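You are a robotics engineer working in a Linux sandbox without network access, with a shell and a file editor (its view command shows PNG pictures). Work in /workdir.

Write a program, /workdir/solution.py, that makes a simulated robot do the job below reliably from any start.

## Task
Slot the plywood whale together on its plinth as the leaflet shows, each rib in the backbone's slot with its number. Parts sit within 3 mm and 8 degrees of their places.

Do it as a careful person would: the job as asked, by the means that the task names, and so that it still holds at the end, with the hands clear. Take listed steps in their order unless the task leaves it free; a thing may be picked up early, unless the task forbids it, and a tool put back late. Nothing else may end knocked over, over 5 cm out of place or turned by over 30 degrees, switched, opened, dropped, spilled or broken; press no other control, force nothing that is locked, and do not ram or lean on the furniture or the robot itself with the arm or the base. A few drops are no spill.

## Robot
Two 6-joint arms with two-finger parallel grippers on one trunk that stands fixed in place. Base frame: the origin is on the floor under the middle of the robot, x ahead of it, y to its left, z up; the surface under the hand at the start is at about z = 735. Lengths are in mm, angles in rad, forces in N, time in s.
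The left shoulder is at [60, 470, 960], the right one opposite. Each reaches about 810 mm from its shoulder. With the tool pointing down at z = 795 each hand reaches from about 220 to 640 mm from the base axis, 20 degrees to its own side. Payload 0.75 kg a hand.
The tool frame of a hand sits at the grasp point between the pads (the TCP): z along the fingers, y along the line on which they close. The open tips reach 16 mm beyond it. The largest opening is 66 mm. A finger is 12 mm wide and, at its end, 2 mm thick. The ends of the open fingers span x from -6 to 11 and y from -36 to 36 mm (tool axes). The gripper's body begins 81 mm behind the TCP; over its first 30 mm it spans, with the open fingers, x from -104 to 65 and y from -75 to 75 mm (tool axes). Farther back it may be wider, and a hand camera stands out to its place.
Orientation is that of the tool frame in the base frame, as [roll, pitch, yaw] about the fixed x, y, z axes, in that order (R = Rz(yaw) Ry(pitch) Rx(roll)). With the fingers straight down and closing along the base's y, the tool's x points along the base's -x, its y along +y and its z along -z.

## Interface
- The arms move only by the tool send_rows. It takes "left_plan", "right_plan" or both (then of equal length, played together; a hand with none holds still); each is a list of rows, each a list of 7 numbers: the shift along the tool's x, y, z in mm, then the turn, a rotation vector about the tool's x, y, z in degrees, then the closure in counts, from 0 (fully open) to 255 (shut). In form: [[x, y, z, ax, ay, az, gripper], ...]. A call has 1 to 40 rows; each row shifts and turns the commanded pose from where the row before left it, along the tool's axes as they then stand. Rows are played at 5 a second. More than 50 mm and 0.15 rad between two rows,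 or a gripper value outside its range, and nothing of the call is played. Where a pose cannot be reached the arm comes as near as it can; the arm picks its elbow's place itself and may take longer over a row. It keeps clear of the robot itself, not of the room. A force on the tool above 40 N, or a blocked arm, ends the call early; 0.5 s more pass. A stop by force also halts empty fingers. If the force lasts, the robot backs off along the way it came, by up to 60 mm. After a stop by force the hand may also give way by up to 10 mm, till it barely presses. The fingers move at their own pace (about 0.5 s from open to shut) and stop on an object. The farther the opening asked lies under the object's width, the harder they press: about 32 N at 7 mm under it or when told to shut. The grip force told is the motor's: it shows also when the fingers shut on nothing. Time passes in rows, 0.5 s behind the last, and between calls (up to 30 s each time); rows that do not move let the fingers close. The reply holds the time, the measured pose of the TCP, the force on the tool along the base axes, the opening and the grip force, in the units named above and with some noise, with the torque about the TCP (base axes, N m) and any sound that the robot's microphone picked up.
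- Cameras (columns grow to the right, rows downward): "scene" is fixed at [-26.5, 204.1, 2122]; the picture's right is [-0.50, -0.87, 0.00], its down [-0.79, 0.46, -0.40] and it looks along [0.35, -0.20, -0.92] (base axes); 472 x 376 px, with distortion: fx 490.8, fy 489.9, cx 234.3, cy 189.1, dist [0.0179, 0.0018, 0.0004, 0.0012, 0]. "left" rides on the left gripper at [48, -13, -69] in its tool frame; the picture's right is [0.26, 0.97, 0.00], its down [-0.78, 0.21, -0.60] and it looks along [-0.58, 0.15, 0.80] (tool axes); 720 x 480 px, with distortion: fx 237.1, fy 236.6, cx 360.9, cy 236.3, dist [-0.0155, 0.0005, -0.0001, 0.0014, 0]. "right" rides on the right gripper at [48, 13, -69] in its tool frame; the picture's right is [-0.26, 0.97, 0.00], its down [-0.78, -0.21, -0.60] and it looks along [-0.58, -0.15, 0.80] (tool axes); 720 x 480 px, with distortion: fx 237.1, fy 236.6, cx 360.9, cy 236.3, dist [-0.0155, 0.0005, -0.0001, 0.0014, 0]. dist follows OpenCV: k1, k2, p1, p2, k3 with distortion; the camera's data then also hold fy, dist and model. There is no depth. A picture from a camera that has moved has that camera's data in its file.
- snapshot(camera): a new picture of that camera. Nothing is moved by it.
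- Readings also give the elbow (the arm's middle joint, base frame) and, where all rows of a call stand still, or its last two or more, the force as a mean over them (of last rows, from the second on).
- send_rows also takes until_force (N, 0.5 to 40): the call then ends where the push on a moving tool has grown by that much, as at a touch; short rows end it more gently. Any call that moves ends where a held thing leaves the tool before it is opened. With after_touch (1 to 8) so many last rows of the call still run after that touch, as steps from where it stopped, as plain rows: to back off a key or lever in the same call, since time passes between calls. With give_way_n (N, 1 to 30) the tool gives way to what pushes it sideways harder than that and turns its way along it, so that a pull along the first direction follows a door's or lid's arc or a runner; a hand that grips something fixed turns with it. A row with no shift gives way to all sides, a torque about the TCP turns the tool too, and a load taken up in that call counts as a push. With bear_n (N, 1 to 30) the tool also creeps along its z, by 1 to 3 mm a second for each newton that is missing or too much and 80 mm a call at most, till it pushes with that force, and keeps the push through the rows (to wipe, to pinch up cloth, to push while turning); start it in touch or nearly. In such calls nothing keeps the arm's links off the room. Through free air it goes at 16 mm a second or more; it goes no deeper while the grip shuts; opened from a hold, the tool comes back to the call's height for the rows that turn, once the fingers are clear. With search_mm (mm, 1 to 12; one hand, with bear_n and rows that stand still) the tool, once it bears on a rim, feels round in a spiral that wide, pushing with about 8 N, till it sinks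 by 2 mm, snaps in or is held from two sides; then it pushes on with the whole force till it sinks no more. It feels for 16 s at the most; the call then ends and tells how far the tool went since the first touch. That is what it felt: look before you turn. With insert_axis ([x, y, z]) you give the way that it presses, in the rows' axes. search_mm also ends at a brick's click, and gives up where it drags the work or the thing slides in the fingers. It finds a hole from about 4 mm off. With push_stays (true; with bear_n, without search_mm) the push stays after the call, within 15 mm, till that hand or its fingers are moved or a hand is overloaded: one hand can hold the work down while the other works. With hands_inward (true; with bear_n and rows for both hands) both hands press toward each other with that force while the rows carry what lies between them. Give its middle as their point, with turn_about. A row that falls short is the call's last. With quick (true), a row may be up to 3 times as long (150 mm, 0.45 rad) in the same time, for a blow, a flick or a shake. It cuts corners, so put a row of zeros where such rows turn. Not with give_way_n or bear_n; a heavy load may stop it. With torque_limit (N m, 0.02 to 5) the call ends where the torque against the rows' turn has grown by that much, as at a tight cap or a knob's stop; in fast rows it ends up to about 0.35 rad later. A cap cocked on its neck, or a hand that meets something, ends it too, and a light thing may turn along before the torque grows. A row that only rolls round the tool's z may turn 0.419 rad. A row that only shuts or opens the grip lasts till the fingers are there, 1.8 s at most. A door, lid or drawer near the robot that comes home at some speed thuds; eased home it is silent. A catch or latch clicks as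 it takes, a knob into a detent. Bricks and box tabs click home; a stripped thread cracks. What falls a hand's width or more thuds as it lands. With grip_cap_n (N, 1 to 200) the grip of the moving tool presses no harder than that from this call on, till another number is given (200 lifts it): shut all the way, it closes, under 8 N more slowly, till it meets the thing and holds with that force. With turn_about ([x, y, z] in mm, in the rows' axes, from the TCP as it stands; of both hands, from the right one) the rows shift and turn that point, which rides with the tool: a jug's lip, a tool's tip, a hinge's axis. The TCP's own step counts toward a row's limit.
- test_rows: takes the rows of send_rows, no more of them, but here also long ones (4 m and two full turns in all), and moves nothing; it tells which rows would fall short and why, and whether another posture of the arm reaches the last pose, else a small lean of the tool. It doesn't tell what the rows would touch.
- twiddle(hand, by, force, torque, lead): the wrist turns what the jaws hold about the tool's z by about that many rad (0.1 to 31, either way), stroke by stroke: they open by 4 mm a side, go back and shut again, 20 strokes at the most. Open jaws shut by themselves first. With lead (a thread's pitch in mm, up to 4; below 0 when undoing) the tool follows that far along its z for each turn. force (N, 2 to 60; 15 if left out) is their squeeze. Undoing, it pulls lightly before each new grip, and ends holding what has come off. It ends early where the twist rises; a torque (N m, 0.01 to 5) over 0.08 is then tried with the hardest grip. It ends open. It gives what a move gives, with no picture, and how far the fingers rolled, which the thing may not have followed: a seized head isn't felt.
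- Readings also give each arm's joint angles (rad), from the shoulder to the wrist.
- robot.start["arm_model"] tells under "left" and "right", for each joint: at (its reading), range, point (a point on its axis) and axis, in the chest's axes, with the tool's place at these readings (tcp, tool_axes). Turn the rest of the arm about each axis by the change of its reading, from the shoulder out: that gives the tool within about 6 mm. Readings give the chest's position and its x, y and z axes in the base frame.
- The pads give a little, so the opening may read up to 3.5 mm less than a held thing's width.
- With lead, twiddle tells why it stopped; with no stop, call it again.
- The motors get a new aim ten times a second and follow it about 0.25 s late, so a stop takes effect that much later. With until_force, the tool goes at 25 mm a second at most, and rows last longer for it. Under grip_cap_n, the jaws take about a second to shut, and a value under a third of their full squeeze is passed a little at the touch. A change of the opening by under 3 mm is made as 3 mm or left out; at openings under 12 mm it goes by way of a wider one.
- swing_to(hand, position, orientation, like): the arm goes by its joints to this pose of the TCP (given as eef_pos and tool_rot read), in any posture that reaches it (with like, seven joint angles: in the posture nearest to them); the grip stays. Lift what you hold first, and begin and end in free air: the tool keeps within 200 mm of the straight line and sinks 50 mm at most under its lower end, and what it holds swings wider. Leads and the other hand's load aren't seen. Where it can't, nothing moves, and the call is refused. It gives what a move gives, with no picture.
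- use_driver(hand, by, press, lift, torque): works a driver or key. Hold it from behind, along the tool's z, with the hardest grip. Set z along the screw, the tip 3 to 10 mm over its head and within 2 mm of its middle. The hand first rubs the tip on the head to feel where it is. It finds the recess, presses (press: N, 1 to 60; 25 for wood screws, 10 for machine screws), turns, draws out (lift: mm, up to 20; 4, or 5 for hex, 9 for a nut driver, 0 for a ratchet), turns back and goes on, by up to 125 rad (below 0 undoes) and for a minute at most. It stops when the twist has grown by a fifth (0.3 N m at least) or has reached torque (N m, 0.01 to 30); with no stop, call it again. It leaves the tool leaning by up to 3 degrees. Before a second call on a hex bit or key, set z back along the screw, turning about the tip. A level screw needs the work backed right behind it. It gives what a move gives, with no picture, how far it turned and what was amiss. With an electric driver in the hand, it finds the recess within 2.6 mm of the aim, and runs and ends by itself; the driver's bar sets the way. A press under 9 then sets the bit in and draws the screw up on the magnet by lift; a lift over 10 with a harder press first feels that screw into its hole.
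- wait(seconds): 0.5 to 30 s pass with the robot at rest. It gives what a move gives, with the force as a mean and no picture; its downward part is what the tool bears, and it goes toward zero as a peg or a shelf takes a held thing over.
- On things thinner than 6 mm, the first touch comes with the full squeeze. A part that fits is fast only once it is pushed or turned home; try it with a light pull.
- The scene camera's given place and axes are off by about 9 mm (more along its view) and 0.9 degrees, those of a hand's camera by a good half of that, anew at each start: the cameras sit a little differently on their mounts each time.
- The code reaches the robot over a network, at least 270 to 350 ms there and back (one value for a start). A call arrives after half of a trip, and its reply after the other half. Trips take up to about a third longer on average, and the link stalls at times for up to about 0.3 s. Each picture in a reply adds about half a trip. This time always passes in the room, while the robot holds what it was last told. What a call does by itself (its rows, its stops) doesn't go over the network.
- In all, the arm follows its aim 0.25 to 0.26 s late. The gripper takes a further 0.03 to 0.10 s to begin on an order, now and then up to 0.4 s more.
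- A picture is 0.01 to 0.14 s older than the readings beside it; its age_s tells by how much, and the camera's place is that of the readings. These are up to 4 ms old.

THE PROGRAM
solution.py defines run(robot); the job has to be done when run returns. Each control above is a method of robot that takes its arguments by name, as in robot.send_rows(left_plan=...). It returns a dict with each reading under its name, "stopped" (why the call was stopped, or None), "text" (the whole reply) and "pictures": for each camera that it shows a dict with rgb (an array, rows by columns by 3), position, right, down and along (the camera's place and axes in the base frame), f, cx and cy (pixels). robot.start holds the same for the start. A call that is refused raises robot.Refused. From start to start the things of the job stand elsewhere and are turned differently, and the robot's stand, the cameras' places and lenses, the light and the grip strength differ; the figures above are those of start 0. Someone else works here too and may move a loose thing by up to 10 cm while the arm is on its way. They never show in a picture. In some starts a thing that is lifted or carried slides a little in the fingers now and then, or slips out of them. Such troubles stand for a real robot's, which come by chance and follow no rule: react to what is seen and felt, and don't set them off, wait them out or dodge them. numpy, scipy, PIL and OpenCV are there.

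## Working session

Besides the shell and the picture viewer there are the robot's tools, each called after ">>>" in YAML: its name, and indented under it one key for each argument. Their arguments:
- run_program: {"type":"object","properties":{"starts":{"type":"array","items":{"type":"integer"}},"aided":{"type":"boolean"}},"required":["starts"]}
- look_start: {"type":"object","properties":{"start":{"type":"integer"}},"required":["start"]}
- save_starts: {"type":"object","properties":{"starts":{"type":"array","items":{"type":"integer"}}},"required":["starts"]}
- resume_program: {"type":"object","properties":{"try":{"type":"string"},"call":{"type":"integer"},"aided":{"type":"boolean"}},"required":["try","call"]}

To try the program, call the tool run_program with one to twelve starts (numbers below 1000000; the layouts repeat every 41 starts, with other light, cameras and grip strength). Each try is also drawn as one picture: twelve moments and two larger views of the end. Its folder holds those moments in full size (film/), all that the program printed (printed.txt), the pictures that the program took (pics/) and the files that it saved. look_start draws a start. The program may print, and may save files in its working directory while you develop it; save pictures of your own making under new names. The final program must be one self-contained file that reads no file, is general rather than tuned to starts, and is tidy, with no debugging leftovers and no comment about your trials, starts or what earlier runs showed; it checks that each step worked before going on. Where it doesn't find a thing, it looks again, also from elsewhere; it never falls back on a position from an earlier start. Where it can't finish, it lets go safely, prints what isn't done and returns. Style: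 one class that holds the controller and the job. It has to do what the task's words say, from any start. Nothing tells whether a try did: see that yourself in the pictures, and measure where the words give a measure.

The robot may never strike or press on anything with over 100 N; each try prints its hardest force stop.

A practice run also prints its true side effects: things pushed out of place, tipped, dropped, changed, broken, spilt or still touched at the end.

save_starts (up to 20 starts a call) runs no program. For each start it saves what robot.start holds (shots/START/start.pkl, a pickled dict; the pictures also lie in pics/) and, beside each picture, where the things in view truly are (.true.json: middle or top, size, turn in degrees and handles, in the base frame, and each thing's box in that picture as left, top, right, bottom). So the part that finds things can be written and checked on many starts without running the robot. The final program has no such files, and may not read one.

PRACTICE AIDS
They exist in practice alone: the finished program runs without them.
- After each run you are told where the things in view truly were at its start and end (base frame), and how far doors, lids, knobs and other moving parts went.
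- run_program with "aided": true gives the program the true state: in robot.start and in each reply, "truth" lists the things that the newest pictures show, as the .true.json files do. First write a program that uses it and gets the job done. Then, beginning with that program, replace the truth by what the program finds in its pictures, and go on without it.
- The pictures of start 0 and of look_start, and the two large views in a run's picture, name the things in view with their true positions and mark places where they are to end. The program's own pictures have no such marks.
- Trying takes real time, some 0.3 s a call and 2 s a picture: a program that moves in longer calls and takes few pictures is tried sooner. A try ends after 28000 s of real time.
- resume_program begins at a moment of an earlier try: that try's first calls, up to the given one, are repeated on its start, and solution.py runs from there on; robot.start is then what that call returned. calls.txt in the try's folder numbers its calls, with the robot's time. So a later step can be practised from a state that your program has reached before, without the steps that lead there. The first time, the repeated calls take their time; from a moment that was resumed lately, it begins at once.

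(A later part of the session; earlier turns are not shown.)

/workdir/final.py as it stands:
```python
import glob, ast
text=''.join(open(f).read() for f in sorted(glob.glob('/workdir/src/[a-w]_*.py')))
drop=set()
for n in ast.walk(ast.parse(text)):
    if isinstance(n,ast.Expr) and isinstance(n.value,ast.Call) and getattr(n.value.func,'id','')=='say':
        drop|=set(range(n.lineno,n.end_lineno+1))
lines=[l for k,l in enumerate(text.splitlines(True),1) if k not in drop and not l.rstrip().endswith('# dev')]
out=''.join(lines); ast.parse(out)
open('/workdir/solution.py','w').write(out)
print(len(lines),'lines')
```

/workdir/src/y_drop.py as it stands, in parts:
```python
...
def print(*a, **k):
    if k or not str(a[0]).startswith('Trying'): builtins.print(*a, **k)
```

>>> run_program:
  starts: [250,253,258,263,266,269,251,254,270,273,267,275]

```text
start 250: the program ran to its end; ended at 3209 s after 1744 calls; force stops 0; side effects: none; picture: runs/047_start250/film.png
truly, at the start (base frame, mm): slotted plinth middle [532.0, 49.0, 745.0], turned -87.0 degrees; plywood leg middle [702.0, 447.0, 782.0], turned -86.0 degrees; plywood leg middle [671.0, -291.0, 782.0], turned -93.0 degrees; blue wave middle [433.0, 428.0, 757.0], turned -86.0 degrees; teal wave middle [455.0, -281.0, 757.0], turned -93.0 degrees; black name plate middle [402.0, -279.0, 756.0], turned -93.0 degrees; beige rib middle [490.0, 386.0, 772.0], turned -86.0 degrees; blue rib middle [543.0, 390.0, 776.0], turned -86.0 degrees; white flipper rib middle [594.0, 439.0, 779.0], turned -86.0 degrees; beige rib middle [651.0, 397.0, 780.0], turned -86.0 degrees; blue rib middle [645.0, 489.0, 779.0], turned -86.0 degrees; white rib middle [537.0, 481.0, 778.0], turned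 -86.0 degrees; beige rib middle [615.0, -334.0, 775.0], turned -93.0 degrees; blue rib middle [619.0, -242.0, 772.0], turned -93.0 degrees; white rib middle [565.0, -240.0, 769.0], turned -93.0 degrees; beige rib middle [507.0, -329.0, 766.0], turned -93.0 degrees
truly, at the end (base frame, mm): slotted plinth middle [512.0, 41.0, 745.0], turned -89.0 degrees; blue wave middle [557.0, 119.0, 761.0], turned 91.0 degrees; teal wave middle [561.0, -36.0, 761.0], turned -89.0 degrees; black name plate middle [463.0, -21.0, 760.0], turned -89.0 degrees; beige rib middle [509.0, 189.0, 826.0], turned 1.0 degrees; blue rib middle [510.0, 165.0, 827.0], turned 2.0 degrees; white flipper rib middle [510.0, 141.0, 827.0], turned 1.0 degrees; beige rib middle [511.0, 117.0, 827.0], turned 1.0 degrees; blue rib middle [511.0, 93.0, 827.0], turned 1.0 degrees; white rib middle [512.0, 69.0, 827.0], turned 1.0 degrees; beige rib middle [513.0, 45.0, 827.0], turned -179.0 degrees; blue rib middle [513.0, 21.0, 826.0], turned -179.0 degrees; white rib middle [513.0, -3.0, 826.0], turned -178.0 degrees; beige rib middle [514.0, -27.0, 827.0], turned -178.0 degrees; blue rib middle [515.0, -51.0, 828.0], turned -179.0 degrees; white rib middle [515.0, -75.0, 830.0], turned 2.0 degrees
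The whale is built.

start 253: the program ran to its end; ended at 3904 s after 1984 calls; force stops 0; side effects: none; picture: runs/047_start253/film.png
truly, at the start (base frame, mm): slotted plinth middle [520.0, 147.0, 745.0], turned -88.0 degrees; plywood leg middle [742.0, 491.0, 782.0], turned -86.0 degrees; plywood leg middle [713.0, -288.0, 782.0], turned -97.0 degrees; blue wave middle [473.0, 471.0, 757.0], turned -86.0 degrees; teal wave middle [499.0, -263.0, 757.0], turned -97.0 degrees; black name plate middle [445.0, -256.0, 756.0], turned -97.0 degrees; beige rib middle [530.0, 429.0, 772.0], turned -86.0 degrees; blue rib middle [584.0, 433.0, 776.0], turned -86.0 degrees; white flipper rib middle [635.0, 483.0, 779.0], turned -86.0 degrees; beige rib middle [692.0, 441.0, 780.0], turned -86.0 degrees; blue rib middle [685.0, 532.0, 779.0], turned -86.0 degrees; white rib middle [578.0, 525.0, 778.0], turned -86.0 degrees; beige rib middle [654.0, -327.0, 775.0], turned -97.0 degrees; blue rib middle [665.0, -236.0, 772.0], turned -97.0 degrees; white rib middle [611.0, -229.0, 769.0], turned -97.0 degrees; beige rib middle [547.0, -315.0, 766.0], turned -97.0 degrees
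truly, at the end (base frame, mm): slotted plinth middle [490.0, 150.0, 745.0], turned -90.0 degrees; plywood leg middle [490.0, 238.0, 786.0], turned -180.0 degrees; plywood leg middle [490.0, 118.0, 786.0], turned 0.0 degrees; blue wave middle [537.0, 228.0, 761.0], turned -90.0 degrees; teal wave middle [537.0, 72.0, 761.0], turned -90.0 degrees; black name plate middle [440.0, 90.0, 760.0], turned -90.0 degrees; beige rib middle [490.0, 298.0, 826.0], turned 0.0 degrees; blue rib middle [490.0, 274.0, 827.0], turned 180.0 degrees; white flipper rib middle [490.0, 250.0, 827.0], turned 1.0 degrees; beige rib middle [490.0, 226.0, 827.0], turned 0.0 degrees; blue rib middle [490.0, 202.0, 827.0], turned 0.0 degrees; white rib middle [490.0, 178.0, 827.0], turned -180.0 degrees; beige rib middle [490.0, 154.0, 827.0], turned -1.0 degrees; blue rib middle [490.0, 130.0, 826.0], turned 0.0 degrees; white rib middle [490.0, 106.0, 826.0], turned 0.0 degrees; beige rib middle [490.0, 82.0, 827.0], turned 0.0 degrees
The whale is built.

start 258: the program ran to its end; ended at 3421 s after 1810 calls; force stops 0; side effects: none; picture: runs/047_start258/film.png
truly, at the start (base frame, mm): slotted plinth middle [517.0, 62.0, 745.0], turned -94.0 degrees; plywood leg middle [760.0, 480.0, 782.0], turned -91.0 degrees; plywood leg middle [712.0, -285.0, 782.0], turned -84.0 degrees; blue wave middle [490.0, 483.0, 757.0], turned -91.0 degrees; teal wave middle [497.0, -308.0, 757.0], turned -84.0 degrees; black name plate middle [443.0, -314.0, 756.0], turned -84.0 degrees; beige rib middle [544.0, 436.0, 772.0], turned -91.0 degrees; blue rib middle [598.0, 435.0, 776.0], turned -91.0 degrees; white flipper rib middle [652.0, 481.0, 779.0], turned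 -91.0 degrees; beige rib middle [706.0, 434.0, 780.0], turned -91.0 degrees; blue rib middle [707.0, 526.0, 779.0], turned -91.0 degrees; white rib middle [599.0, 527.0, 778.0], turned -91.0 degrees; beige rib middle [663.0, -336.0, 775.0], turned -84.0 degrees; blue rib middle [653.0, -245.0, 772.0], turned -84.0 degrees; white rib middle [599.0, -251.0, 769.0], turned -84.0 degrees; beige rib middle [555.0, -348.0, 766.0], turned -84.0 degrees
truly, at the end (base frame, mm): slotted plinth middle [503.0, 56.0, 745.0], turned -96.0 degrees; plywood leg middle [500.0, 24.0, 786.0], turned -6.0 degrees; blue wave middle [558.0, 129.0, 761.0], turned 84.0 degrees; teal wave middle [543.0, -26.0, 761.0], turned -95.0 degrees; black name plate middle [448.0, 1.0, 760.0], turned -96.0 degrees; beige rib middle [518.0, 203.0, 826.0], turned -6.0 degrees; blue rib middle [516.0, 179.0, 827.0], turned 174.0 degrees; white flipper rib middle [513.0, 155.0, 827.0], turned 175.0 degrees; beige rib middle [511.0, 131.0, 827.0], turned 174.0 degrees; blue rib middle [508.0, 107.0, 827.0], turned 175.0 degrees; white rib middle [506.0, 84.0, 827.0], turned 174.0 degrees; beige rib middle [504.0, 59.0, 827.0], turned 175.0 degrees; blue rib middle [502.0, 35.0, 826.0], turned -5.0 degrees; white rib middle [499.0, 12.0, 826.0], turned 174.0 degrees; beige rib middle [497.0, -12.0, 827.0], turned 174.0 degrees; blue rib middle [494.0, -36.0, 828.0], turned 175.0 degrees
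The whale is built.

start 263: the program ran to its end; ended at 4204 s after 2172 calls; force stops 0; side effects: none; picture: runs/047_start263/film.png
truly, at the start (base frame, mm): slotted plinth middle [532.0, 113.0, 745.0], turned -94.0 degrees; plywood leg middle [681.0, 458.0, 782.0], turned -86.0 degrees; plywood leg middle [728.0, -259.0, 782.0], turned -79.0 degrees; blue wave middle [412.0, 440.0, 757.0], turned -86.0 degrees; teal wave middle [516.0, -301.0, 757.0], turned -79.0 degrees; black name plate middle [463.0, -311.0, 756.0], turned -79.0 degrees; beige rib middle [469.0, 398.0, 772.0], turned -86.0 degrees; blue rib middle [522.0, 401.0, 776.0], turned -86.0 degrees; white flipper rib middle [573.0, 451.0, 779.0], turned -86.0 degrees; beige rib middle [630.0, 408.0, 780.0], turned -86.0 degrees; blue rib middle [624.0, 500.0, 779.0], turned -86.0 degrees; white rib middle [516.0, 493.0, 778.0], turned -86.0 degrees; beige rib middle [684.0, -314.0, 775.0], turned -79.0 degrees; blue rib middle [666.0, -224.0, 772.0], turned -79.0 degrees; white rib middle [613.0, -235.0, 769.0], turned -79.0 degrees; beige rib middle [578.0, -335.0, 766.0], turned -79.0 degrees
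truly, at the end (base frame, mm): slotted plinth middle [503.0, 120.0, 745.0], turned -95.0 degrees; plywood leg middle [500.0, 88.0, 786.0], turned 175.0 degrees; blue wave middle [557.0, 193.0, 761.0], turned 85.0 degrees; teal wave middle [543.0, 38.0, 761.0], turned -95.0 degrees; black name plate middle [448.0, 65.0, 760.0], turned -95.0 degrees; beige rib middle [517.0, 267.0, 826.0], turned -5.0 degrees; blue rib middle [515.0, 243.0, 827.0], turned -5.0 degrees; white flipper rib middle [513.0, 220.0, 827.0], turned 176.0 degrees; beige rib middle [511.0, 196.0, 827.0], turned -5.0 degrees; blue rib middle [508.0, 172.0, 827.0], turned -5.0 degrees; white rib middle [506.0, 148.0, 827.0], turned -5.0 degrees; beige rib middle [504.0, 124.0, 827.0], turned -5.0 degrees; blue rib middle [502.0, 100.0, 826.0], turned 175.0 degrees; white rib middle [500.0, 76.0, 826.0], turned -5.0 degrees; beige rib middle [498.0, 53.0, 827.0], turned 175.0 degrees; blue rib middle [495.0, 28.0, 828.0], turned 175.0 degrees
Trying again: the rib 11 has slid too far in the fingers
The whale is built.

start 266: the program ran to its end; ended at 3604 s after 1852 calls; force stops 0; side effects: none; picture: runs/047_start266/film.png
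truly, at the start (base frame, mm): slotted plinth middle [501.0, 141.0, 745.0], turned -88.0 degrees; plywood leg middle [686.0, 532.0, 782.0], turned -77.0 degrees; plywood leg middle [606.0, -229.0, 782.0], turned -75.0 degrees; blue wave middle [423.0, 473.0, 757.0], turned -77.0 degrees; teal wave middle [397.0, -286.0, 757.0], turned -75.0 degrees; black name plate middle [345.0, -301.0, 756.0], turned -75.0 degrees; beige rib middle [485.0, 440.0, 772.0], turned -77.0 degrees; blue rib middle [538.0, 451.0, 776.0], turned -77.0 degrees; white flipper rib middle [581.0, 508.0, 779.0], turned -77.0 degrees; beige rib middle [644.0, 475.0, 780.0], turned -77.0 degrees; blue rib middle [624.0, 565.0, 779.0], turned -77.0 degrees; white rib middle [518.0, 541.0, 778.0], turned -77.0 degrees; beige rib middle [566.0, -288.0, 775.0], turned -75.0 degrees; blue rib middle [541.0, -199.0, 772.0], turned -75.0 degrees; white rib middle [489.0, -213.0, 769.0], turned -75.0 degrees; beige rib middle [462.0, -316.0, 766.0], turned -75.0 degrees
truly, at the end (base frame, mm): slotted plinth middle [490.0, 144.0, 745.0], turned -90.0 degrees; plywood leg middle [490.0, 232.0, 786.0], turned -180.0 degrees; plywood leg middle [491.0, 112.0, 786.0], turned 0.0 degrees; blue wave middle [537.0, 222.0, 761.0], turned -89.0 degrees; teal wave middle [538.0, 66.0, 761.0], turned -90.0 degrees; black name plate middle [441.0, 83.0, 760.0], turned -89.0 degrees; beige rib middle [490.0, 291.0, 826.0], turned 1.0 degrees; blue rib middle [490.0, 268.0, 827.0], turned -179.0 degrees; white flipper rib middle [490.0, 243.0, 827.0], turned -179.0 degrees; beige rib middle [490.0, 219.0, 827.0], turned -179.0 degrees; blue rib middle [490.0, 196.0, 827.0], turned 1.0 degrees; white rib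 middle [490.0, 171.0, 827.0], turned 1.0 degrees; beige rib middle [491.0, 148.0, 827.0], turned 0.0 degrees; blue rib middle [491.0, 124.0, 826.0], turned 0.0 degrees; white rib middle [491.0, 99.0, 826.0], turned 1.0 degrees; beige rib middle [492.0, 75.0, 827.0], turned -180.0 degrees
The whale is built.

start 269: the program ran to its end; ended at 3763 s after 1963 calls; force stops 0; side effects: none; picture: runs/047_start269/film.png
truly, at the start (base frame, mm): slotted plinth middle [459.0, 179.0, 745.0], turned -88.0 degrees; plywood leg middle [661.0, 478.0, 782.0], turned -96.0 degrees; plywood leg middle [672.0, -230.0, 782.0], turned -83.0 degrees; blue wave middle [393.0, 506.0, 757.0], turned -96.0 degrees; teal wave middle [458.0, -258.0, 757.0], turned -83.0 degrees; black name plate middle [404.0, -265.0, 756.0], turned -83.0 degrees; beige rib middle [441.0, 454.0, 772.0], turned -96.0 degrees; blue rib middle [495.0, 449.0, 776.0], turned -96.0 degrees; white flipper rib middle [554.0, 489.0, 779.0], turned -96.0 degrees; beige rib middle [603.0, 437.0, 780.0], turned -96.0 degrees; blue rib middle [612.0, 529.0, 779.0], turned -96.0 degrees; white rib middle [505.0, 540.0, 778.0], turned -96.0 degrees; beige rib middle [625.0, -283.0, 775.0], turned -83.0 degrees; blue rib middle [613.0, -192.0, 772.0], turned -83.0 degrees; white rib middle [559.0, -199.0, 769.0], turned -83.0 degrees; beige rib middle [517.0, -297.0, 766.0], turned -83.0 degrees
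truly, at the end (base frame, mm): slotted plinth middle [459.0, 179.0, 745.0], turned -88.0 degrees; plywood leg middle [456.0, 267.0, 786.0], turned -178.0 degrees; plywood leg middle [460.0, 147.0, 786.0], turned -178.0 degrees; blue wave middle [504.0, 258.0, 761.0], turned 92.0 degrees; teal wave middle [509.0, 102.0, 761.0], turned -88.0 degrees; black name plate middle [411.0, 117.0, 760.0], turned -88.0 degrees; beige rib middle [455.0, 326.0, 826.0], turned -179.0 degrees; blue rib middle [456.0, 303.0, 827.0], turned 1.0 degrees; white flipper rib middle [456.0, 279.0, 827.0], turned 1.0 degrees; beige rib middle [457.0, 254.0, 827.0], turned 2.0 degrees; blue rib middle [457.0, 230.0, 827.0], turned 1.0 degrees; white rib middle [458.0, 207.0, 827.0], turned -178.0 degrees; beige rib middle [459.0, 183.0, 827.0], turned 1.0 degrees; blue rib middle [459.0, 159.0, 826.0], turned 1.0 degrees; white rib middle [460.0, 134.0, 826.0], turned 0.0 degrees; beige rib middle [460.0, 111.0, 827.0], turned 1.0 degrees
The whale is built.

start 251: the program ran to its end; ended at 3409 s after 1801 calls; force stops 0; side effects: none; picture: runs/047_start251/film.png
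truly, at the start (base frame, mm): slotted plinth middle [494.0, 61.0, 745.0], turned -84.0 degrees; plywood leg middle [665.0, 424.0, 782.0], turned -80.0 degrees; plywood leg middle [709.0, -332.0, 782.0], turned -84.0 degrees; blue wave middle [399.0, 379.0, 757.0], turned -80.0 degrees; teal wave middle [494.0, -355.0, 757.0], turned -84.0 degrees; black name plate middle [440.0, -361.0, 756.0], turned -84.0 degrees; beige rib middle [460.0, 343.0, 772.0], turned -80.0 degrees; blue rib middle [513.0, 352.0, 776.0], turned -80.0 degrees; white flipper rib middle [559.0, 406.0, 779.0], turned -80.0 degrees; beige rib middle [620.0, 370.0, 780.0], turned -80.0 degrees; blue rib middle [604.0, 461.0, 779.0], turned -80.0 degrees; white rib middle [498.0, 442.0, 778.0], turned -80.0 degrees; beige rib middle [660.0, -384.0, 775.0], turned -84.0 degrees; blue rib middle [650.0, -292.0, 772.0], turned -84.0 degrees; white rib middle [597.0, -298.0, 769.0], turned -84.0 degrees; beige rib middle [553.0, -395.0, 766.0], turned -84.0 degrees
truly, at the end (base frame, mm): slotted plinth middle [465.0, 64.0, 745.0], turned -85.0 degrees; plywood leg middle [458.0, 151.0, 786.0], turned -175.0 degrees; blue wave middle [505.0, 145.0, 761.0], turned 95.0 degrees; teal wave middle [519.0, -10.0, 761.0], turned -85.0 degrees; black name plate middle [421.0, 0.0, 760.0], turned -85.0 degrees; beige rib middle [453.0, 211.0, 826.0], turned 5.0 degrees; blue rib middle [455.0, 187.0, 827.0], turned -175.0 degrees; white flipper rib middle [457.0, 163.0, 827.0], turned 5.0 degrees; beige rib middle [459.0, 139.0, 827.0], turned 5.0 degrees; blue rib middle [461.0, 115.0, 827.0], turned 5.0 degrees; white rib middle [464.0, 91.0, 827.0], turned 5.0 degrees; beige rib middle [466.0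, 68.0, 827.0], turned 5.0 degrees; blue rib middle [468.0, 43.0, 826.0], turned 5.0 degrees; white rib middle [470.0, 19.0, 826.0], turned -175.0 degrees; beige rib middle [472.0, -4.0, 827.0], turned -175.0 degrees; blue rib middle [474.0, -28.0, 828.0], turned -175.0 degrees
The whale is built.

start 254: the program ran to its end; ended at 3042 s after 1663 calls; force stops 0; side effects: none; picture: runs/047_start254/film.png
truly, at the start (base frame, mm): slotted plinth middle [378.0, 19.0, 745.0], turned -84.0 degrees; plywood leg middle [543.0, 434.0, 782.0], turned -89.0 degrees; plywood leg middle [553.0, -313.0, 782.0], turned -84.0 degrees; blue wave middle [273.0, 429.0, 757.0], turned -89.0 degrees; teal wave middle [338.0, -335.0, 757.0], turned -84.0 degrees; black name plate middle [284.0, -340.0, 756.0], turned -84.0 degrees; beige rib middle [328.0, 384.0, 772.0], turned -89.0 degrees; blue rib middle [382.0, 385.0, 776.0], turned -89.0 degrees; white flipper rib middle [435.0, 432.0, 779.0], turned -89.0 degrees; beige rib middle [490.0, 387.0, 780.0], turned -89.0 degrees; blue rib middle [488.0, 479.0, 779.0], turned -89.0 degrees; white rib middle [380.0, 477.0, 778.0], turned -89.0 degrees; beige rib middle [504.0, -364.0, 775.0], turned -84.0 degrees; blue rib middle [494.0, -272.0, 772.0], turned -84.0 degrees; white rib middle [441.0, -278.0, 769.0], turned -84.0 degrees; beige rib middle [396.0, -375.0, 766.0], turned -84.0 degrees
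truly, at the end (base frame, mm): slotted plinth middle [379.0, 19.0, 745.0], turned -84.0 degrees; plywood leg middle [370.0, 107.0, 786.0], turned 6.0 degrees; plywood leg middle [382.0, -13.0, 786.0], turned -174.0 degrees; blue wave middle [417.0, 101.0, 761.0], turned 96.0 degrees; teal wave middle [434.0, -53.0, 761.0], turned -84.0 degrees; black name plate middle [335.0, -46.0, 760.0], turned -84.0 degrees; beige rib middle [364.0, 167.0, 826.0], turned -173.0 degrees; blue rib middle [367.0, 143.0, 827.0], turned 6.0 degrees; white flipper rib middle [369.0, 119.0, 827.0], turned 6.0 degrees; beige rib middle [371.0, 95.0, 827.0], turned 7.0 degrees; blue rib middle [374.0, 71.0, 827.0], turned 6.0 degrees; white rib middle [376.0, 47.0, 827.0], turned 6.0 degrees; beige rib middle [378.0, 23.0, 827.0], turned -174.0 degrees; blue rib middle [381.0, -1.0, 826.0], turned -174.0 degrees; white rib middle [383.0, -24.0, 826.0], turned -174.0 degrees; beige rib middle [386.0, -48.0, 827.0], turned -174.0 degrees
The whale is built.

start 270: the program ran to its end; ended at 3924 s after 2087 calls; force stops 0; side effects: none; picture: runs/047_start270/film.png
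truly, at the start (base frame, mm): slotted plinth middle [427.0, 179.0, 745.0], turned 94.0 degrees; plywood leg middle [675.0, 538.0, 782.0], turned -85.0 degrees; plywood leg middle [573.0, -262.0, 782.0], turned -98.0 degrees; blue wave middle [406.0, 512.0, 757.0], turned -85.0 degrees; teal wave middle [359.0, -234.0, 757.0], turned -98.0 degrees; black name plate middle [305.0, -227.0, 756.0], turned -98.0 degrees; beige rib middle [465.0, 472.0, 772.0], turned -85.0 degrees; blue rib middle [518.0, 477.0, 776.0], turned -85.0 degrees; white flipper rib middle [568.0, 528.0, 779.0], turned -85.0 degrees; beige rib middle [626.0, 487.0, 780.0], turned -85.0 degrees; blue rib middle [617.0, 579.0, 779.0], turned -85.0 degrees; white rib middle [509.0, 569.0, 778.0], turned -85.0 degrees; beige rib middle [513.0, -301.0, 775.0], turned -98.0 degrees; blue rib middle [525.0, -210.0, 772.0], turned -98.0 degrees; white rib middle [472.0, -203.0, 769.0], turned -98.0 degrees; beige rib middle [406.0, -287.0, 766.0], turned -98.0 degrees
truly, at the end (base frame, mm): slotted plinth middle [428.0, 179.0, 745.0], turned 94.0 degrees; plywood leg middle [426.0, 211.0, 786.0], turned -176.0 degrees; blue wave middle [386.0, 98.0, 761.0], turned 94.0 degrees; teal wave middle [376.0, 253.0, 761.0], turned 94.0 degrees; black name plate middle [474.0, 242.0, 760.0], turned 94.0 degrees; beige rib middle [439.0, 31.0, 826.0], turned -176.0 degrees; blue rib middle [437.0, 55.0, 827.0], turned 4.0 degrees; white flipper rib middle [435.0, 79.0, 827.0], turned -176.0 degrees; beige rib middle [434.0, 103.0, 827.0], turned 4.0 degrees; blue rib middle [432.0, 127.0, 827.0], turned -175.0 degrees; white rib middle [431.0, 151.0, 827.0], turned -176.0 degrees; beige rib middle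 [429.0, 175.0, 827.0], turned 4.0 degrees; blue rib middle [427.0, 199.0, 826.0], turned 3.0 degrees; white rib middle [425.0, 223.0, 826.0], turned -176.0 degrees; beige rib middle [424.0, 247.0, 827.0], turned -176.0 degrees; blue rib middle [422.0, 270.0, 828.0], turned -176.0 degrees
The whale is built.

start 273: the program ran to its end; ended at 3139 s after 1636 calls; force stops 0; side effects: none; picture: runs/047_start273/film.png
truly, at the start (base frame, mm): slotted plinth middle [471.0, -46.0, 745.0], turned -86.0 degrees; plywood leg middle [649.0, 292.0, 782.0], turned -98.0 degrees; plywood leg middle [611.0, -410.0, 782.0], turned -76.0 degrees; blue wave middle [382.0, 329.0, 757.0], turned -98.0 degrees; teal wave middle [402.0, -464.0, 757.0], turned -76.0 degrees; black name plate middle [349.0, -477.0, 756.0], turned -76.0 degrees; beige rib middle [429.0, 276.0, 772.0], turned -98.0 degrees; blue rib middle [483.0, 269.0, 776.0], turned -98.0 degrees; white flipper rib middle [542.0, 307.0, 779.0], turned -98.0 degrees; beige rib middle [590.0, 254.0, 780.0], turned -98.0 degrees; blue rib middle [602.0, 345.0, 779.0], turned -98.0 degrees; white rib middle [495.0, 360.0, 778.0], turned -98.0 degrees; beige rib middle [570.0, -468.0, 775.0], turned -76.0 degrees; blue rib middle [547.0, -379.0, 772.0], turned -76.0 degrees; white rib middle [495.0, -392.0, 769.0], turned -76.0 degrees; beige rib middle [465.0, -495.0, 766.0], turned -76.0 degrees
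truly, at the end (base frame, mm): slotted plinth middle [471.0, -46.0, 745.0], turned -86.0 degrees; plywood leg middle [465.0, 42.0, 786.0], turned -176.0 degrees; plywood leg middle [473.0, -78.0, 786.0], turned 4.0 degrees; blue wave middle [512.0, 35.0, 761.0], turned 94.0 degrees; teal wave middle [524.0, -120.0, 761.0], turned -86.0 degrees; black name plate middle [426.0, -109.0, 760.0], turned -86.0 degrees; beige rib middle [461.0, 102.0, 826.0], turned 4.0 degrees; blue rib middle [462.0, 78.0, 827.0], turned 4.0 degrees; white flipper rib middle [464.0, 54.0, 827.0], turned 4.0 degrees; beige rib middle [466.0, 30.0, 827.0], turned 4.0 degrees; blue rib middle [467.0, 6.0, 827.0], turned 4.0 degrees; white rib middle [469.0, -18.0, 827.0], turned 4.0 degrees; beige rib middle [471.0, -42.0, 827.0], turned 4.0 degrees; blue rib middle [472.0, -65.0, 826.0], turned -176.0 degrees; white rib middle [474.0, -89.0, 826.0], turned -176.0 degrees; beige rib middle [475.0, -113.0, 827.0], turned -176.0 degrees
The whale is built.

start 267: the program ran to its end; ended at 3191 s after 1639 calls; force stops 0; side effects: none; picture: runs/047_start267/film.png
truly, at the start (base frame, mm): slotted plinth middle [476.0, 66.0, 745.0], turned -83.0 degrees; plywood leg middle [712.0, 400.0, 782.0], turned -87.0 degrees; plywood leg middle [598.0, -361.0, 782.0], turned -95.0 degrees; blue wave middle [442.0, 388.0, 757.0], turned -87.0 degrees; teal wave middle [383.0, -341.0, 757.0], turned -95.0 degrees; black name plate middle [329.0, -336.0, 756.0], turned -95.0 degrees; beige rib middle [498.0, 344.0, 772.0], turned -87.0 degrees; blue rib middle [552.0, 347.0, 776.0], turned -87.0 degrees; white flipper rib middle [604.0, 395.0, 779.0], turned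 -87.0 degrees; beige rib middle [660.0, 352.0, 780.0], turned -87.0 degrees; blue rib middle [656.0, 444.0, 779.0], turned -87.0 degrees; white rib middle [548.0, 439.0, 778.0], turned -87.0 degrees; beige rib middle [540.0, -402.0, 775.0], turned -95.0 degrees; blue rib middle [549.0, -310.0, 772.0], turned -95.0 degrees; white rib middle [495.0, -305.0, 769.0], turned -95.0 degrees; beige rib middle [433.0, -392.0, 766.0], turned -95.0 degrees
truly, at the end (base frame, mm): slotted plinth middle [476.0, 66.0, 745.0], turned -83.0 degrees; plywood leg middle [465.0, 153.0, 786.0], turned -173.0 degrees; plywood leg middle [481.0, 34.0, 786.0], turned -173.0 degrees; blue wave middle [513.0, 150.0, 761.0], turned 97.0 degrees; teal wave middle [532.0, -5.0, 761.0], turned 97.0 degrees; black name plate middle [434.0, 0.0, 760.0], turned -83.0 degrees; beige rib middle [458.0, 212.0, 826.0], turned 7.0 degrees; blue rib middle [461.0, 189.0, 827.0], turned -173.0 degrees; white flipper rib middle [464.0, 165.0, 827.0], turned 7.0 degrees; beige rib middle [467.0, 141.0, 827.0], turned 7.0 degrees; blue rib middle [470.0, 117.0, 827.0], turned 7.0 degrees; white rib middle [473.0, 94.0, 827.0], turned 7.0 degrees; beige rib middle [476.0, 70.0, 827.0], turned -172.0 degrees; blue rib middle [479.0, 46.0, 826.0], turned -173.0 degrees; white rib middle [482.0, 22.0, 826.0], turned -172.0 degrees; beige rib middle [485.0, -2.0, 827.0], turned 8.0 degrees
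The whale is built.

start 275: the program ran to its end; ended at 3136 s after 1678 calls; force stops 0; side effects: none; picture: runs/047_start275/film.png
truly, at the start (base frame, mm): slotted plinth middle [489.0, -16.0, 745.0], turned -83.0 degrees; plywood leg middle [620.0, 341.0, 782.0], turned -76.0 degrees; plywood leg middle [614.0, -394.0, 782.0], turned -83.0 degrees; blue wave middle [358.0, 274.0, 757.0], turned -76.0 degrees; teal wave middle [400.0, -421.0, 757.0], turned -83.0 degrees; black name plate middle [346.0, -428.0, 756.0], turned -83.0 degrees; beige rib middle [422.0, 243.0, 772.0], turned -76.0 degrees; blue rib middle [474.0, 256.0, 776.0], turned -76.0 degrees; white flipper rib middle [515.0, 314.0, 779.0], turned -76.0 degrees; beige rib middle [579.0, 283.0, 780.0], turned -76.0 degrees; blue rib middle [556.0, 372.0, 779.0], turned -76.0 degrees; white rib middle [451.0, 345.0, 778.0], turned -76.0 degrees; beige rib middle [566.0, -446.0, 775.0], turned -83.0 degrees; blue rib middle [555.0, -355.0, 772.0], turned -83.0 degrees; white rib middle [501.0, -362.0, 769.0], turned -83.0 degrees; beige rib middle [459.0, -460.0, 766.0], turned -83.0 degrees
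truly, at the end (base frame, mm): slotted plinth middle [461.0, -27.0, 745.0], turned -85.0 degrees; plywood leg middle [453.0, 61.0, 786.0], turned 5.0 degrees; plywood leg middle [463.0, -59.0, 786.0], turned -175.0 degrees; blue wave middle [501.0, 55.0, 761.0], turned 95.0 degrees; teal wave middle [514.0, -101.0, 761.0], turned -85.0 degrees; black name plate middle [416.0, -91.0, 760.0], turned -85.0 degrees; beige rib middle [448.0, 120.0, 826.0], turned 5.0 degrees; blue rib middle [450.0, 96.0, 827.0], turned 5.0 degrees; white flipper rib middle [452.0, 73.0, 827.0], turned 5.0 degrees; beige rib middle [454.0, 48.0, 827.0], turned 5.0 degrees; blue rib middle [456.0, 25.0, 827.0], turned 5.0 degrees; white rib middle [459.0, 1.0, 827.0], turned 5.0 degrees; beige rib middle [461.0, -23.0, 827.0], turned 5.0 degrees; blue rib middle [463.0, -47.0, 826.0], turned -175.0 degrees; white rib middle [465.0, -71.0, 826.0], turned -175.0 degrees; beige rib middle [467.0, -95.0, 827.0], turned -175.0 degrees
The whale is built.
```

View /workdir/runs/047_start270/film.png

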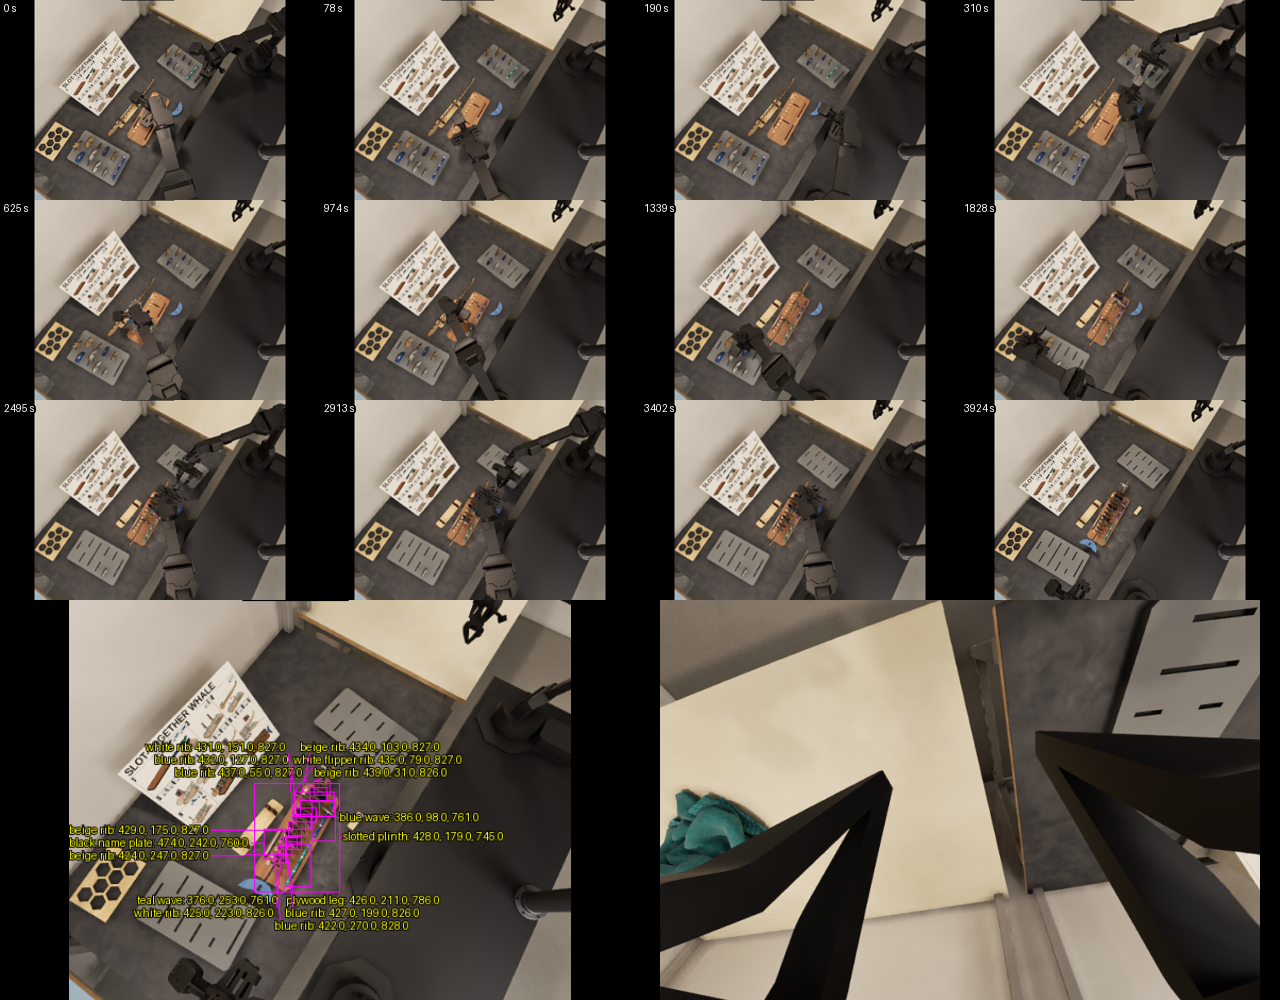

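```bash
cd /workdir; ls runs/047_start270 runs/047_start270/film; python - <<'EOF'
import re,glob,numpy as np
for f in sorted(glob.glob('runs/047_*/log.txt')):
    t=open(f).read(); rows=[(m[1],np.array(m[2].split(),float)) for m in re.finditer(r'final (.*?) \[(.*?)\]',t)][-20:]
    d=[(np.linalg.norm(v[:3]),n) for n,v in rows]; a=[(np.linalg.norm(v[3:]),n) for n,v in rows]
    print(f[5:17],'max mm %.1f %s'%max(d),'| max deg %.1f %s'%max(a),'| troubles',t.count('TROUBLE'),'| pooled min',min(float(x) for x in re.findall(r'pooled .*? ([\d.]+) \d+\n',t)))
EOF
```

```text
runs/047_start270:
calls.txt
film
film.png
log.txt
pics
printed.txt
solution.py
steer.txt
view_000.pkl
view_001.pkl
view_002.pkl
view_003.pkl
view_004.pkl
view_005.pkl
view_006.pkl
view_007.pkl
view_008.pkl
view_009.pkl
view_010.pkl
view_011.pkl
view_012.pkl
view_013.pkl
view_014.pkl
view_015.pkl
view_016.pkl
view_017.pkl
view_018.pkl
view_019.pkl
view_020.pkl
view_021.pkl
view_022.pkl
view_023.pkl
view_024.pkl
view_025.pkl
view_026.pkl
view_027.pkl
view_028.pkl
view_029.pkl
view_030.pkl
view_031.pkl
view_032.pkl
view_033.pkl
view_034.pkl
view_035.pkl
view_036.pkl
view_037.pkl
view_038.pkl
view_039.pkl
view_040.pkl
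view_041.pkl
view_042.pkl
view_043.pkl
view_044.pkl
view_045.pkl
view_046.pkl
view_047.pkl
view_048.pkl
view_049.pkl
view_050.pkl
view_051.pkl
view_052.pkl
view_053.pkl
view_054.pkl
view_055.pkl
view_056.pkl
view_057.pkl
view_058.pkl
view_059.pkl
view_060.pkl
view_061.pkl
view_062.pkl
view_063.pkl
view_064.pkl
view_065.pkl
view_066.pkl
view_067.pkl
view_068.pkl
view_069.pkl
view_070.pkl
view_071.pkl
view_072.pkl
view_073.pkl
view_074.pkl
view_075.pkl
view_076.pkl
view_077.pkl
view_078.pkl
view_079.pkl
view_080.pkl
view_081.pkl
view_082.pkl
view_083.pkl
view_084.pkl
view_085.pkl
view_086.pkl
view_087.pkl
view_088.pkl
view_089.pkl
view_090.pkl
view_091.pkl
view_092.pkl
view_093.pkl
view_094.pkl
view_095.pkl
view_096.pkl
view_097.pkl
view_098.pkl
view_099.pkl
view_100.pkl
view_101.pkl
view_102.pkl
view_103.pkl
view_104.pkl
view_105.pkl
view_106.pkl
view_107.pkl
view_108.pkl
view_109.pkl
view_110.pkl
view_111.pkl
view_112.pkl
view_113.pkl
view_114.pkl
view_115.pkl
view_116.pkl
view_117.pkl
view_118.pkl
view_119.pkl
view_120.pkl
view_121.pkl
view_122.pkl
view_123.pkl
view_124.pkl
view_125.pkl
view_126.pkl
view_127.pkl
view_128.pkl
view_129.pkl
view_130.pkl
view_131.pkl
view_132.pkl
view_133.pkl
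view_134.pkl
view_135.pkl
view_136.pkl
view_137.pkl
view_138.pkl
view_139.pkl
view_140.pkl
view_141.pkl
view_142.pkl
view_143.pkl
view_144.pkl
view_145.pkl
view_146.pkl
view_147.pkl
view_148.pkl
view_149.pkl
view_150.pkl
view_151.pkl
view_152.pkl
view_153.pkl
view_154.pkl
view_155.pkl
view_156.pkl
view_157.pkl
view_158.pkl
view_159.pkl
view_160.pkl
view_161.pkl
view_162.pkl
view_163.pkl
view_164.pkl
view_165.pkl
view_166.pkl
view_167.pkl
view_168.pkl
view_169.pkl
view_170.pkl
view_171.pkl
view_172.pkl
view_173.pkl
view_174.pkl
view_175.pkl
view_176.pkl
view_177.pkl
view_178.pkl
view_179.pkl
view_180.pkl
view_181.pkl
view_182.pkl
view_183.pkl
view_184.pkl
view_185.pkl
view_186.pkl
view_187.pkl
view_188.pkl
view_189.pkl
view_190.pkl
view_191.pkl
view_192.pkl
view_193.pkl
view_194.pkl
view_195.pkl
view_196.pkl
view_197.pkl
view_198.pkl
view_199.pkl
view_200.pkl
view_201.pkl
view_202.pkl
view_203.pkl
view_204.pkl
view_205.pkl
view_206.pkl
view_207.pkl
view_208.pkl
view_209.pkl
view_210.pkl
view_211.pkl
view_212.pkl
view_213.pkl
view_214.pkl
view_215.pkl
view_216.pkl
view_217.pkl
view_218.pkl
view_219.pkl
view_220.pkl
view_221.pkl
view_222.pkl
view_223.pkl
view_224.pkl
view_225.pkl
view_226.pkl
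view_227.pkl
view_228.pkl
view_229.pkl
view_230.pkl
view_231.pkl
view_232.pkl
view_233.pkl
view_234.pkl
view_235.pkl
view_236.pkl
view_237.pkl
view_238.pkl
view_239.pkl
view_240.pkl
view_241.pkl
view_242.pkl
view_243.pkl
view_244.pkl
view_245.pkl
view_246.pkl
view_247.pkl
view_248.pkl
view_249.pkl
view_250.pkl
view_251.pkl
view_252.pkl
view_253.pkl
view_254.pkl
view_255.pkl
view_256.pkl
view_257.pkl
view_258.pkl
view_259.pkl
view_260.pkl
view_261.pkl
view_262.pkl
view_263.pkl
view_264.pkl
view_265.pkl
view_266.pkl
view_267.pkl
view_268.pkl
view_269.pkl
view_270.pkl
view_271.pkl
view_272.pkl
view_273.pkl
view_274.pkl
view_275.pkl
view_276.pkl
view_277.pkl
view_278.pkl
view_279.pkl
view_280.pkl
view_281.pkl
view_282.pkl
view_283.pkl
view_284.pkl
view_285.pkl
view_286.pkl
view_287.pkl
view_288.pkl
view_289.pkl
view_290.pkl
view_291.pkl
view_292.pkl
view_293.pkl
view_294.pkl
view_295.pkl
view_296.pkl
view_297.pkl
view_298.pkl
view_299.pkl
view_300.pkl
view_301.pkl
view_302.pkl
view_303.pkl
view_304.pkl
view_305.pkl
view_306.pkl
view_307.pkl
view_308.pkl
view_309.pkl
view_310.pkl
view_311.pkl
view_312.pkl
view_313.pkl
view_314.pkl
view_315.pkl
view_316.pkl
view_317.pkl
view_318.pkl
view_319.pkl
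view_320.pkl
view_321.pkl
view_322.pkl
view_323.pkl
view_324.pkl
view_325.pkl
view_326.pkl
view_327.pkl
view_328.pkl
view_329.pkl
view_330.pkl
view_331.pkl
view_332.pkl
view_333.pkl
view_334.pkl
view_335.pkl
view_336.pkl
view_337.pkl
view_338.pkl
view_339.pkl
view_340.pkl
view_341.pkl
view_342.pkl
view_343.pkl
view_344.pkl
view_345.pkl
view_346.pkl
view_347.pkl
view_348.pkl
view_349.pkl
view_350.pkl
view_351.pkl
view_352.pkl
view_353.pkl
view_354.pkl
view_355.pkl
view_356.pkl
view_357.pkl
view_358.pkl
view_359.pkl
view_360.pkl
view_361.pkl
view_362.pkl
view_363.pkl
view_364.pkl
view_365.pkl
view_366.pkl
view_367.pkl
view_368.pkl
view_369.pkl
view_370.pkl
view_371.pkl
view_372.pkl
view_373.pkl
view_374.pkl
view_375.pkl
view_376.pkl
view_377.pkl
view_378.pkl
view_379.pkl
view_380.pkl
view_381.pkl
view_382.pkl
view_383.pkl
view_384.pkl
view_385.pkl
view_386.pkl
view_387.pkl
view_388.pkl
view_389.pkl
view_390.pkl
view_391.pkl
view_392.pkl
view_393.pkl
view_394.pkl
view_395.pkl
view_396.pkl
view_397.pkl
view_398.pkl
view_399.pkl
view_400.pkl
view_401.pkl
view_402.pkl
view_403.pkl
view_404.pkl
view_405.pkl
view_406.pkl
view_407.pkl
view_408.pkl

runs/047_start270/film:
00_0s.png
01_78s.png
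02_190s.png
03_310s.png
04_625s.png
05_974s.png
06_1339s.png
07_1828s.png
08_2495s.png
09_2913s.png
10_3402s.png
11_3924s.png
047_start250 max mm 1.2 fluke | max deg 1.7 front leg | troubles 0 | pooled min 0.63
047_start251 max mm 1.1 front leg | max deg 0.9 front leg | troubles 0 | pooled min 0.69
047_start253 max mm 1.5 front leg | max deg 1.1 teal wave | troubles 0 | pooled min 0.6
047_start254 max mm 1.1 front leg | max deg 1.1 rib 1 | troubles 0 | pooled min 0.6
047_start258 max mm 1.2 front leg | max deg 1.1 rib 8 | troubles 0 | pooled min 0.64
047_start263 max mm 1.0 rib 10 | max deg 1.0 blue wave | troubles 1 | pooled min 0.65
047_start266 max mm 1.9 front leg | max deg 1.4 teal wave | troubles 0 | pooled min 0.62
047_start267 max mm 1.2 fluke | max deg 1.1 front leg | troubles 0 | pooled min 0.59
047_start269 max mm 1.3 front leg | max deg 1.5 rib 11 | troubles 0 | pooled min 0.58
047_start270 max mm 1.0 hind leg | max deg 1.3 rib 12 | troubles 0 | pooled min 0.69
047_start273 max mm 1.4 fluke | max deg 0.8 front leg | troubles 0 | pooled min 0.64
047_start275 max mm 1.5 front leg | max deg 1.0 front leg | troubles 0 | pooled min 0.53
```

```bash
cd /workdir; export OMP_NUM_THREADS=1; cp -r src old/src_047; python final.py; cp solution.py old/final_047.py; grep -nE "^class |^import |^from |# dev|say\(|truth|open\(|pickle|print\(|TODO|trial|earlier" solution.py; echo; grep -nE "^\s*#|  # " solution.py | cut -c1-170; sed -n 1,40p solution.py
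```

```text
2168 lines
7:from collections import Counter
8:from functools import lru_cache
9:from heapq import heappop, heappush
10:from itertools import product
11:from types import SimpleNamespace as Record
13:import cv2
14:import numpy as np
15:from scipy.linalg import block_diag
16:from scipy.optimize import least_squares
17:from scipy.spatial import KDTree
18:from scipy.spatial.transform import Rotation
1064:class Trouble(Exception):
1072:class WhaleBuilder:
2145:                print(f"Trying again: {trouble}")
2159:                print(f"The {hand} hand is not clear: {trouble}")
2160:        print(f"Not in place: {', '.join(self.undone())}." if self.undone() else "The whale is built.")

26:# ---------------------------------------------------------------- poses (4 x 4 matrices, mm)
120:# ---------------------------------------------------------------- arm kinematics
215:# The soft joints: how far (rad) each trails its aim by friction, what share of that it makes up
216:# during a call, and how far the aim itself is off at each move.
265:# ---------------------------------------------------------------- meshes
338:# ---------------------------------------------------------------- the kit, as measured (mm)
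458:# Where each part waits, and how deep it sits there.
463:# Where each part belongs, in the leaflet's order, and how far above that it meets the mouths of its slots.
475:# Parts that would tip the backbone off its legs, and on what and where the free hand keeps it down meanwhile.
481:# ---------------------------------------------------------------- the hand, in the tool's frame
495:# A finger as it is, as it masks the hand camera's view, and as it shows there.
516:# ---------------------------------------------------------------- ways to hold a part
608:# ---------------------------------------------------------------- pictures
912:# ---------------------------------------------------------------- seeking a part that has fallen
1044:# ---------------------------------------------------------------- the controller and the job
1055:# What stands on the table: about where (seen from the plinth), how far from there along its own x and y (mm),
1056:# and how much turned (degrees).
1060:# Where to look for a part that is lost.
1068:# A picture that shows too little for a fit is as much a setback as a step that fails.
1099:    # ------------------------------------------------------------ where things are
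1175:    # ------------------------------------------------------------ looking
1241:    # ------------------------------------------------------------ moving
1411:    # ------------------------------------------------------------ planning
1587:    # ------------------------------------------------------------ finding the kit
1837:    # ------------------------------------------------------------ handling a part
2058:    # ------------------------------------------------------------ the job
"""Slots the plywood whale together on its plinth, in the leaflet's order.

The kit and the hands are known as meshes. Their edges are laid on the hand cameras' pictures, which
corrects one estimate of where everything is, and the soft arms are steered by that estimate.
"""

from collections import Counter
from functools import lru_cache
from heapq import heappop, heappush
from itertools import product
from types import SimpleNamespace as Record

import cv2
import numpy as np
from scipy.linalg import block_diag
from scipy.optimize import least_squares
from scipy.spatial import KDTree
from scipy.spatial.transform import Rotation


def best_of(entries):
    """The entry whose first item is the greatest."""
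    return max(entries, key=lambda entry: entry[0])


# ---------------------------------------------------------------- poses (4 x 4 matrices, mm)

def rot(vector):
    """Rotation matrix of a rotation vector (rad)."""
    return cv2.Rodrigues(np.array(vector, float))[0]


def rotvec(matrix):
    return Rotation.from_matrix(matrix[:3, :3]).as_rotvec()


def pose(shift=(0, 0, 0), rotation=None):
    out = np.eye(4)
    out[:3, 3] = shift
    if rotation is not None:
```

```bash
cd /workdir; sed -n '1,150p' src/d_core.py
```

```text
# ---------------------------------------------------------------- the controller and the job

HANDS = ("left", "right")
SIDE = {"left": 1, "right": -1}
OTHER = {"left": "right", "right": "left"}
GRIP_COUNTS = ((0, 8.0, 18.9, 34.9, 49.9, 65.9), (255, 225, 180, 120, 60, 0))
UP = np.array([0.0, 0.0, 1.0])
HAND_OVER_COST = 8.0
MOST_ATTEMPTS = 6
EASY_REACH = 480.0

# What stands on the table: about where (seen from the plinth), how far from there along its own x and y (mm),
# and how much turned (degrees).
STATIONS = {"plinth": (None, (200, 150), 25), "rest": ((0, 150), (140, 90), 20), "block": ((35, -195), (180, 120), 40),
            "left rack": ((-380, 40), (120, 170), 40), "right rack": ((360, 50), (120, 170), 40)}

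# Where to look for a part that is lost.
TABLE_SPOTS = np.array(list(product((300, 540), range(-560, 561, 225))))


class Trouble(Exception):
    """A step did not work out."""


# A picture that shows too little for a fit is as much a setback as a step that fails.
SETBACKS = (Trouble, ValueError, cv2.error)


class WhaleBuilder:
    """Keeps one estimate of where the hands, the cameras and all the things truly are, and builds by it.

    Each of them is a node with a place in its parent's frame. All their errors share one
    covariance, and every picture narrows it.
    """

    def __init__(self, robot):
        self.robot = robot
        self.nodes, self.arms, self.covariance = {}, {}, np.zeros((0, 0))
        self.grasps = {name: list(grasps_of(name, face_grasps, edge_grasps)) for name in SEATS}
        self.flat_grasps = {name: list(grasps_of(name, flat_grasps)) for name in SEATS}
        self.missing, self.pulls_left = set(), 3
        start = robot.start
        chest = pose(start["chest position"], np.transpose(start["chest axes"]))
        for hand in HANDS:
            reading = self.reading_in(start, hand)
            arm = self.arms[hand] = arm_geometry(start["arm_model"][hand], chest)
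            arm.command, arm.reading, arm.grip, arm.grasp, arm.way_out = reading, reading, 0, None, None
            arm.habits, arm.doubt = np.r_[np.zeros(6), FRICTION], np.diag(np.r_[np.full(6, 0.015), FRICTION / 6] ** 2)
            self.add_node(hand, None, reading, ARM_ERRORS)
            arm.mount = inv(reading) @ make_view(start["pictures"][hand]).pose
            self.add_node(hand + " camera", hand, arm.mount, spread((4, 4, 10), 0.5))
        self.add_node("scene camera", None, make_view(start["pictures"]["scene"]).pose, spread((9, 9, 15), 0.9))
        self.add_node("trunk", None, chest, np.zeros(6))
        self.take_readings(start)

    # ------------------------------------------------------------ where things are

    def add_node(self, name, parent, place, sigma):
        first = len(self.covariance)
        self.covariance = block_diag(self.covariance, np.diag(sigma ** 2))
        self.nodes[name] = Record(parent=parent, place=place, basis=np.eye(6),
                                  errors=np.zeros(len(sigma)), span=slice(first, first + len(sigma)))

    def where(self, name):
        node = self.nodes[name]
        return self.where(node.parent) @ node.place if node.parent else node.place

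    def frontal(self, name):
        """The frame of a thing on the table, turned half round where its y would point at the robot."""
        return self.where(name) @ turn("z", 180 if self.where(name)[0, 1] < 0 else 0)

    def slopes(self, name):
        """How a node twists, in the base frame, with each of the errors."""
        node = self.nodes[name]
        slopes = self.slopes(node.parent) if node.parent else np.zeros((6, len(self.covariance)))
        slopes[:, node.span] += adjoint(self.where(name)) @ node.basis
        return slopes

    def family(self, name):
        """A node and all that rides on it."""
        return [name] + [member for child, node in self.nodes.items() if node.parent == name
                         for member in self.family(child)]

    def correct(self, errors):
        for node in self.nodes.values():
            node.errors = node.errors + errors[node.span]
            node.place = node.place @ twist(node.basis @ errors[node.span])
        for hand, arm in self.arms.items():
            self.nodes[hand].place = self.tool_for(hand, arm.reading)

    def loosen(self, name, sigma, about=np.eye(4)):
        """Allows that a node has twisted by about sigma, about a frame given in its own."""
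        first, root = self.nodes[name].span.start, adjoint(about) * sigma
        self.covariance[first:first + 6, first:first + 6] += root @ root.T

    def attach(self, name, parent, place, sigma, about=np.eye(4)):
        if name not in self.nodes:
            self.add_node(name, parent, place, np.zeros(6))
        node = self.nodes[name]
        node.parent, node.place = parent, place
        self.covariance[node.span] = self.covariance[:, node.span] = 0
        self.loosen(name, sigma, about)

    def remember(self):
        return self.covariance.copy(), {name: Record(**vars(node)) for name, node in self.nodes.items()}

    def recall(self, memory):
        self.covariance = memory[0].copy()
        self.nodes = {name: Record(**vars(node)) for name, node in memory[1].items()}

    @staticmethod
    def reading_in(reply, hand):
        return pose(reply[hand + "_eef_pos"], Rotation.from_euler("xyz", reply[hand + "_tool_rot"]).as_matrix())

    def take_readings(self, reply):
        for hand, arm in self.arms.items():
            reading, node = self.reading_in(reply, hand), self.nodes[hand]
            self.loosen(hand, spread(0.5, 0.2) * np.sqrt(min(apart(arm.reading, reading) / 150, 1)))
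            arm.reading, arm.opening = reading, reply[hand + "_opening"]
            node.place, node.basis = true_tool(arm, reading, node.errors)

    def tool_for(self, hand, reading):
        return true_tool(self.arms[hand], reading, self.nodes[hand].errors)[0]

    def reading_for(self, hand, tool):
        """What the arm reads when its tool is truly at this pose."""
        reading = tool
        for _ in range(3):
            reading = reading @ inv(self.tool_for(hand, reading)) @ tool
        return reading

    # ------------------------------------------------------------ looking

    def picture(self, camera):
        view = make_view(self.robot.snapshot(camera=camera)["pictures"][camera])
        view.eye, view.opening = camera + " camera", {hand: arm.opening for hand, arm in self.arms.items()}
        return view

    def bodies(self, view, wanted):
        """All that may show in a view, as (name of its node, mesh, pose)."""
        bodies = [(name, SHAPES[name], self.where(name)) for name in self.nodes if name in SHAPES and name != "leaflet"]
        for hand, opening in view.opening.items():
            own = view.eye in self.family(hand)
            solids = jaws(opening, "shown" if hand in wanted else "mask") if own else hand_solids(opening, "mask")
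            bodies += [(hand, shape, self.where(hand) @ place) for shape, place in solids]
        return bodies

    def register(self, view, wanted):
```

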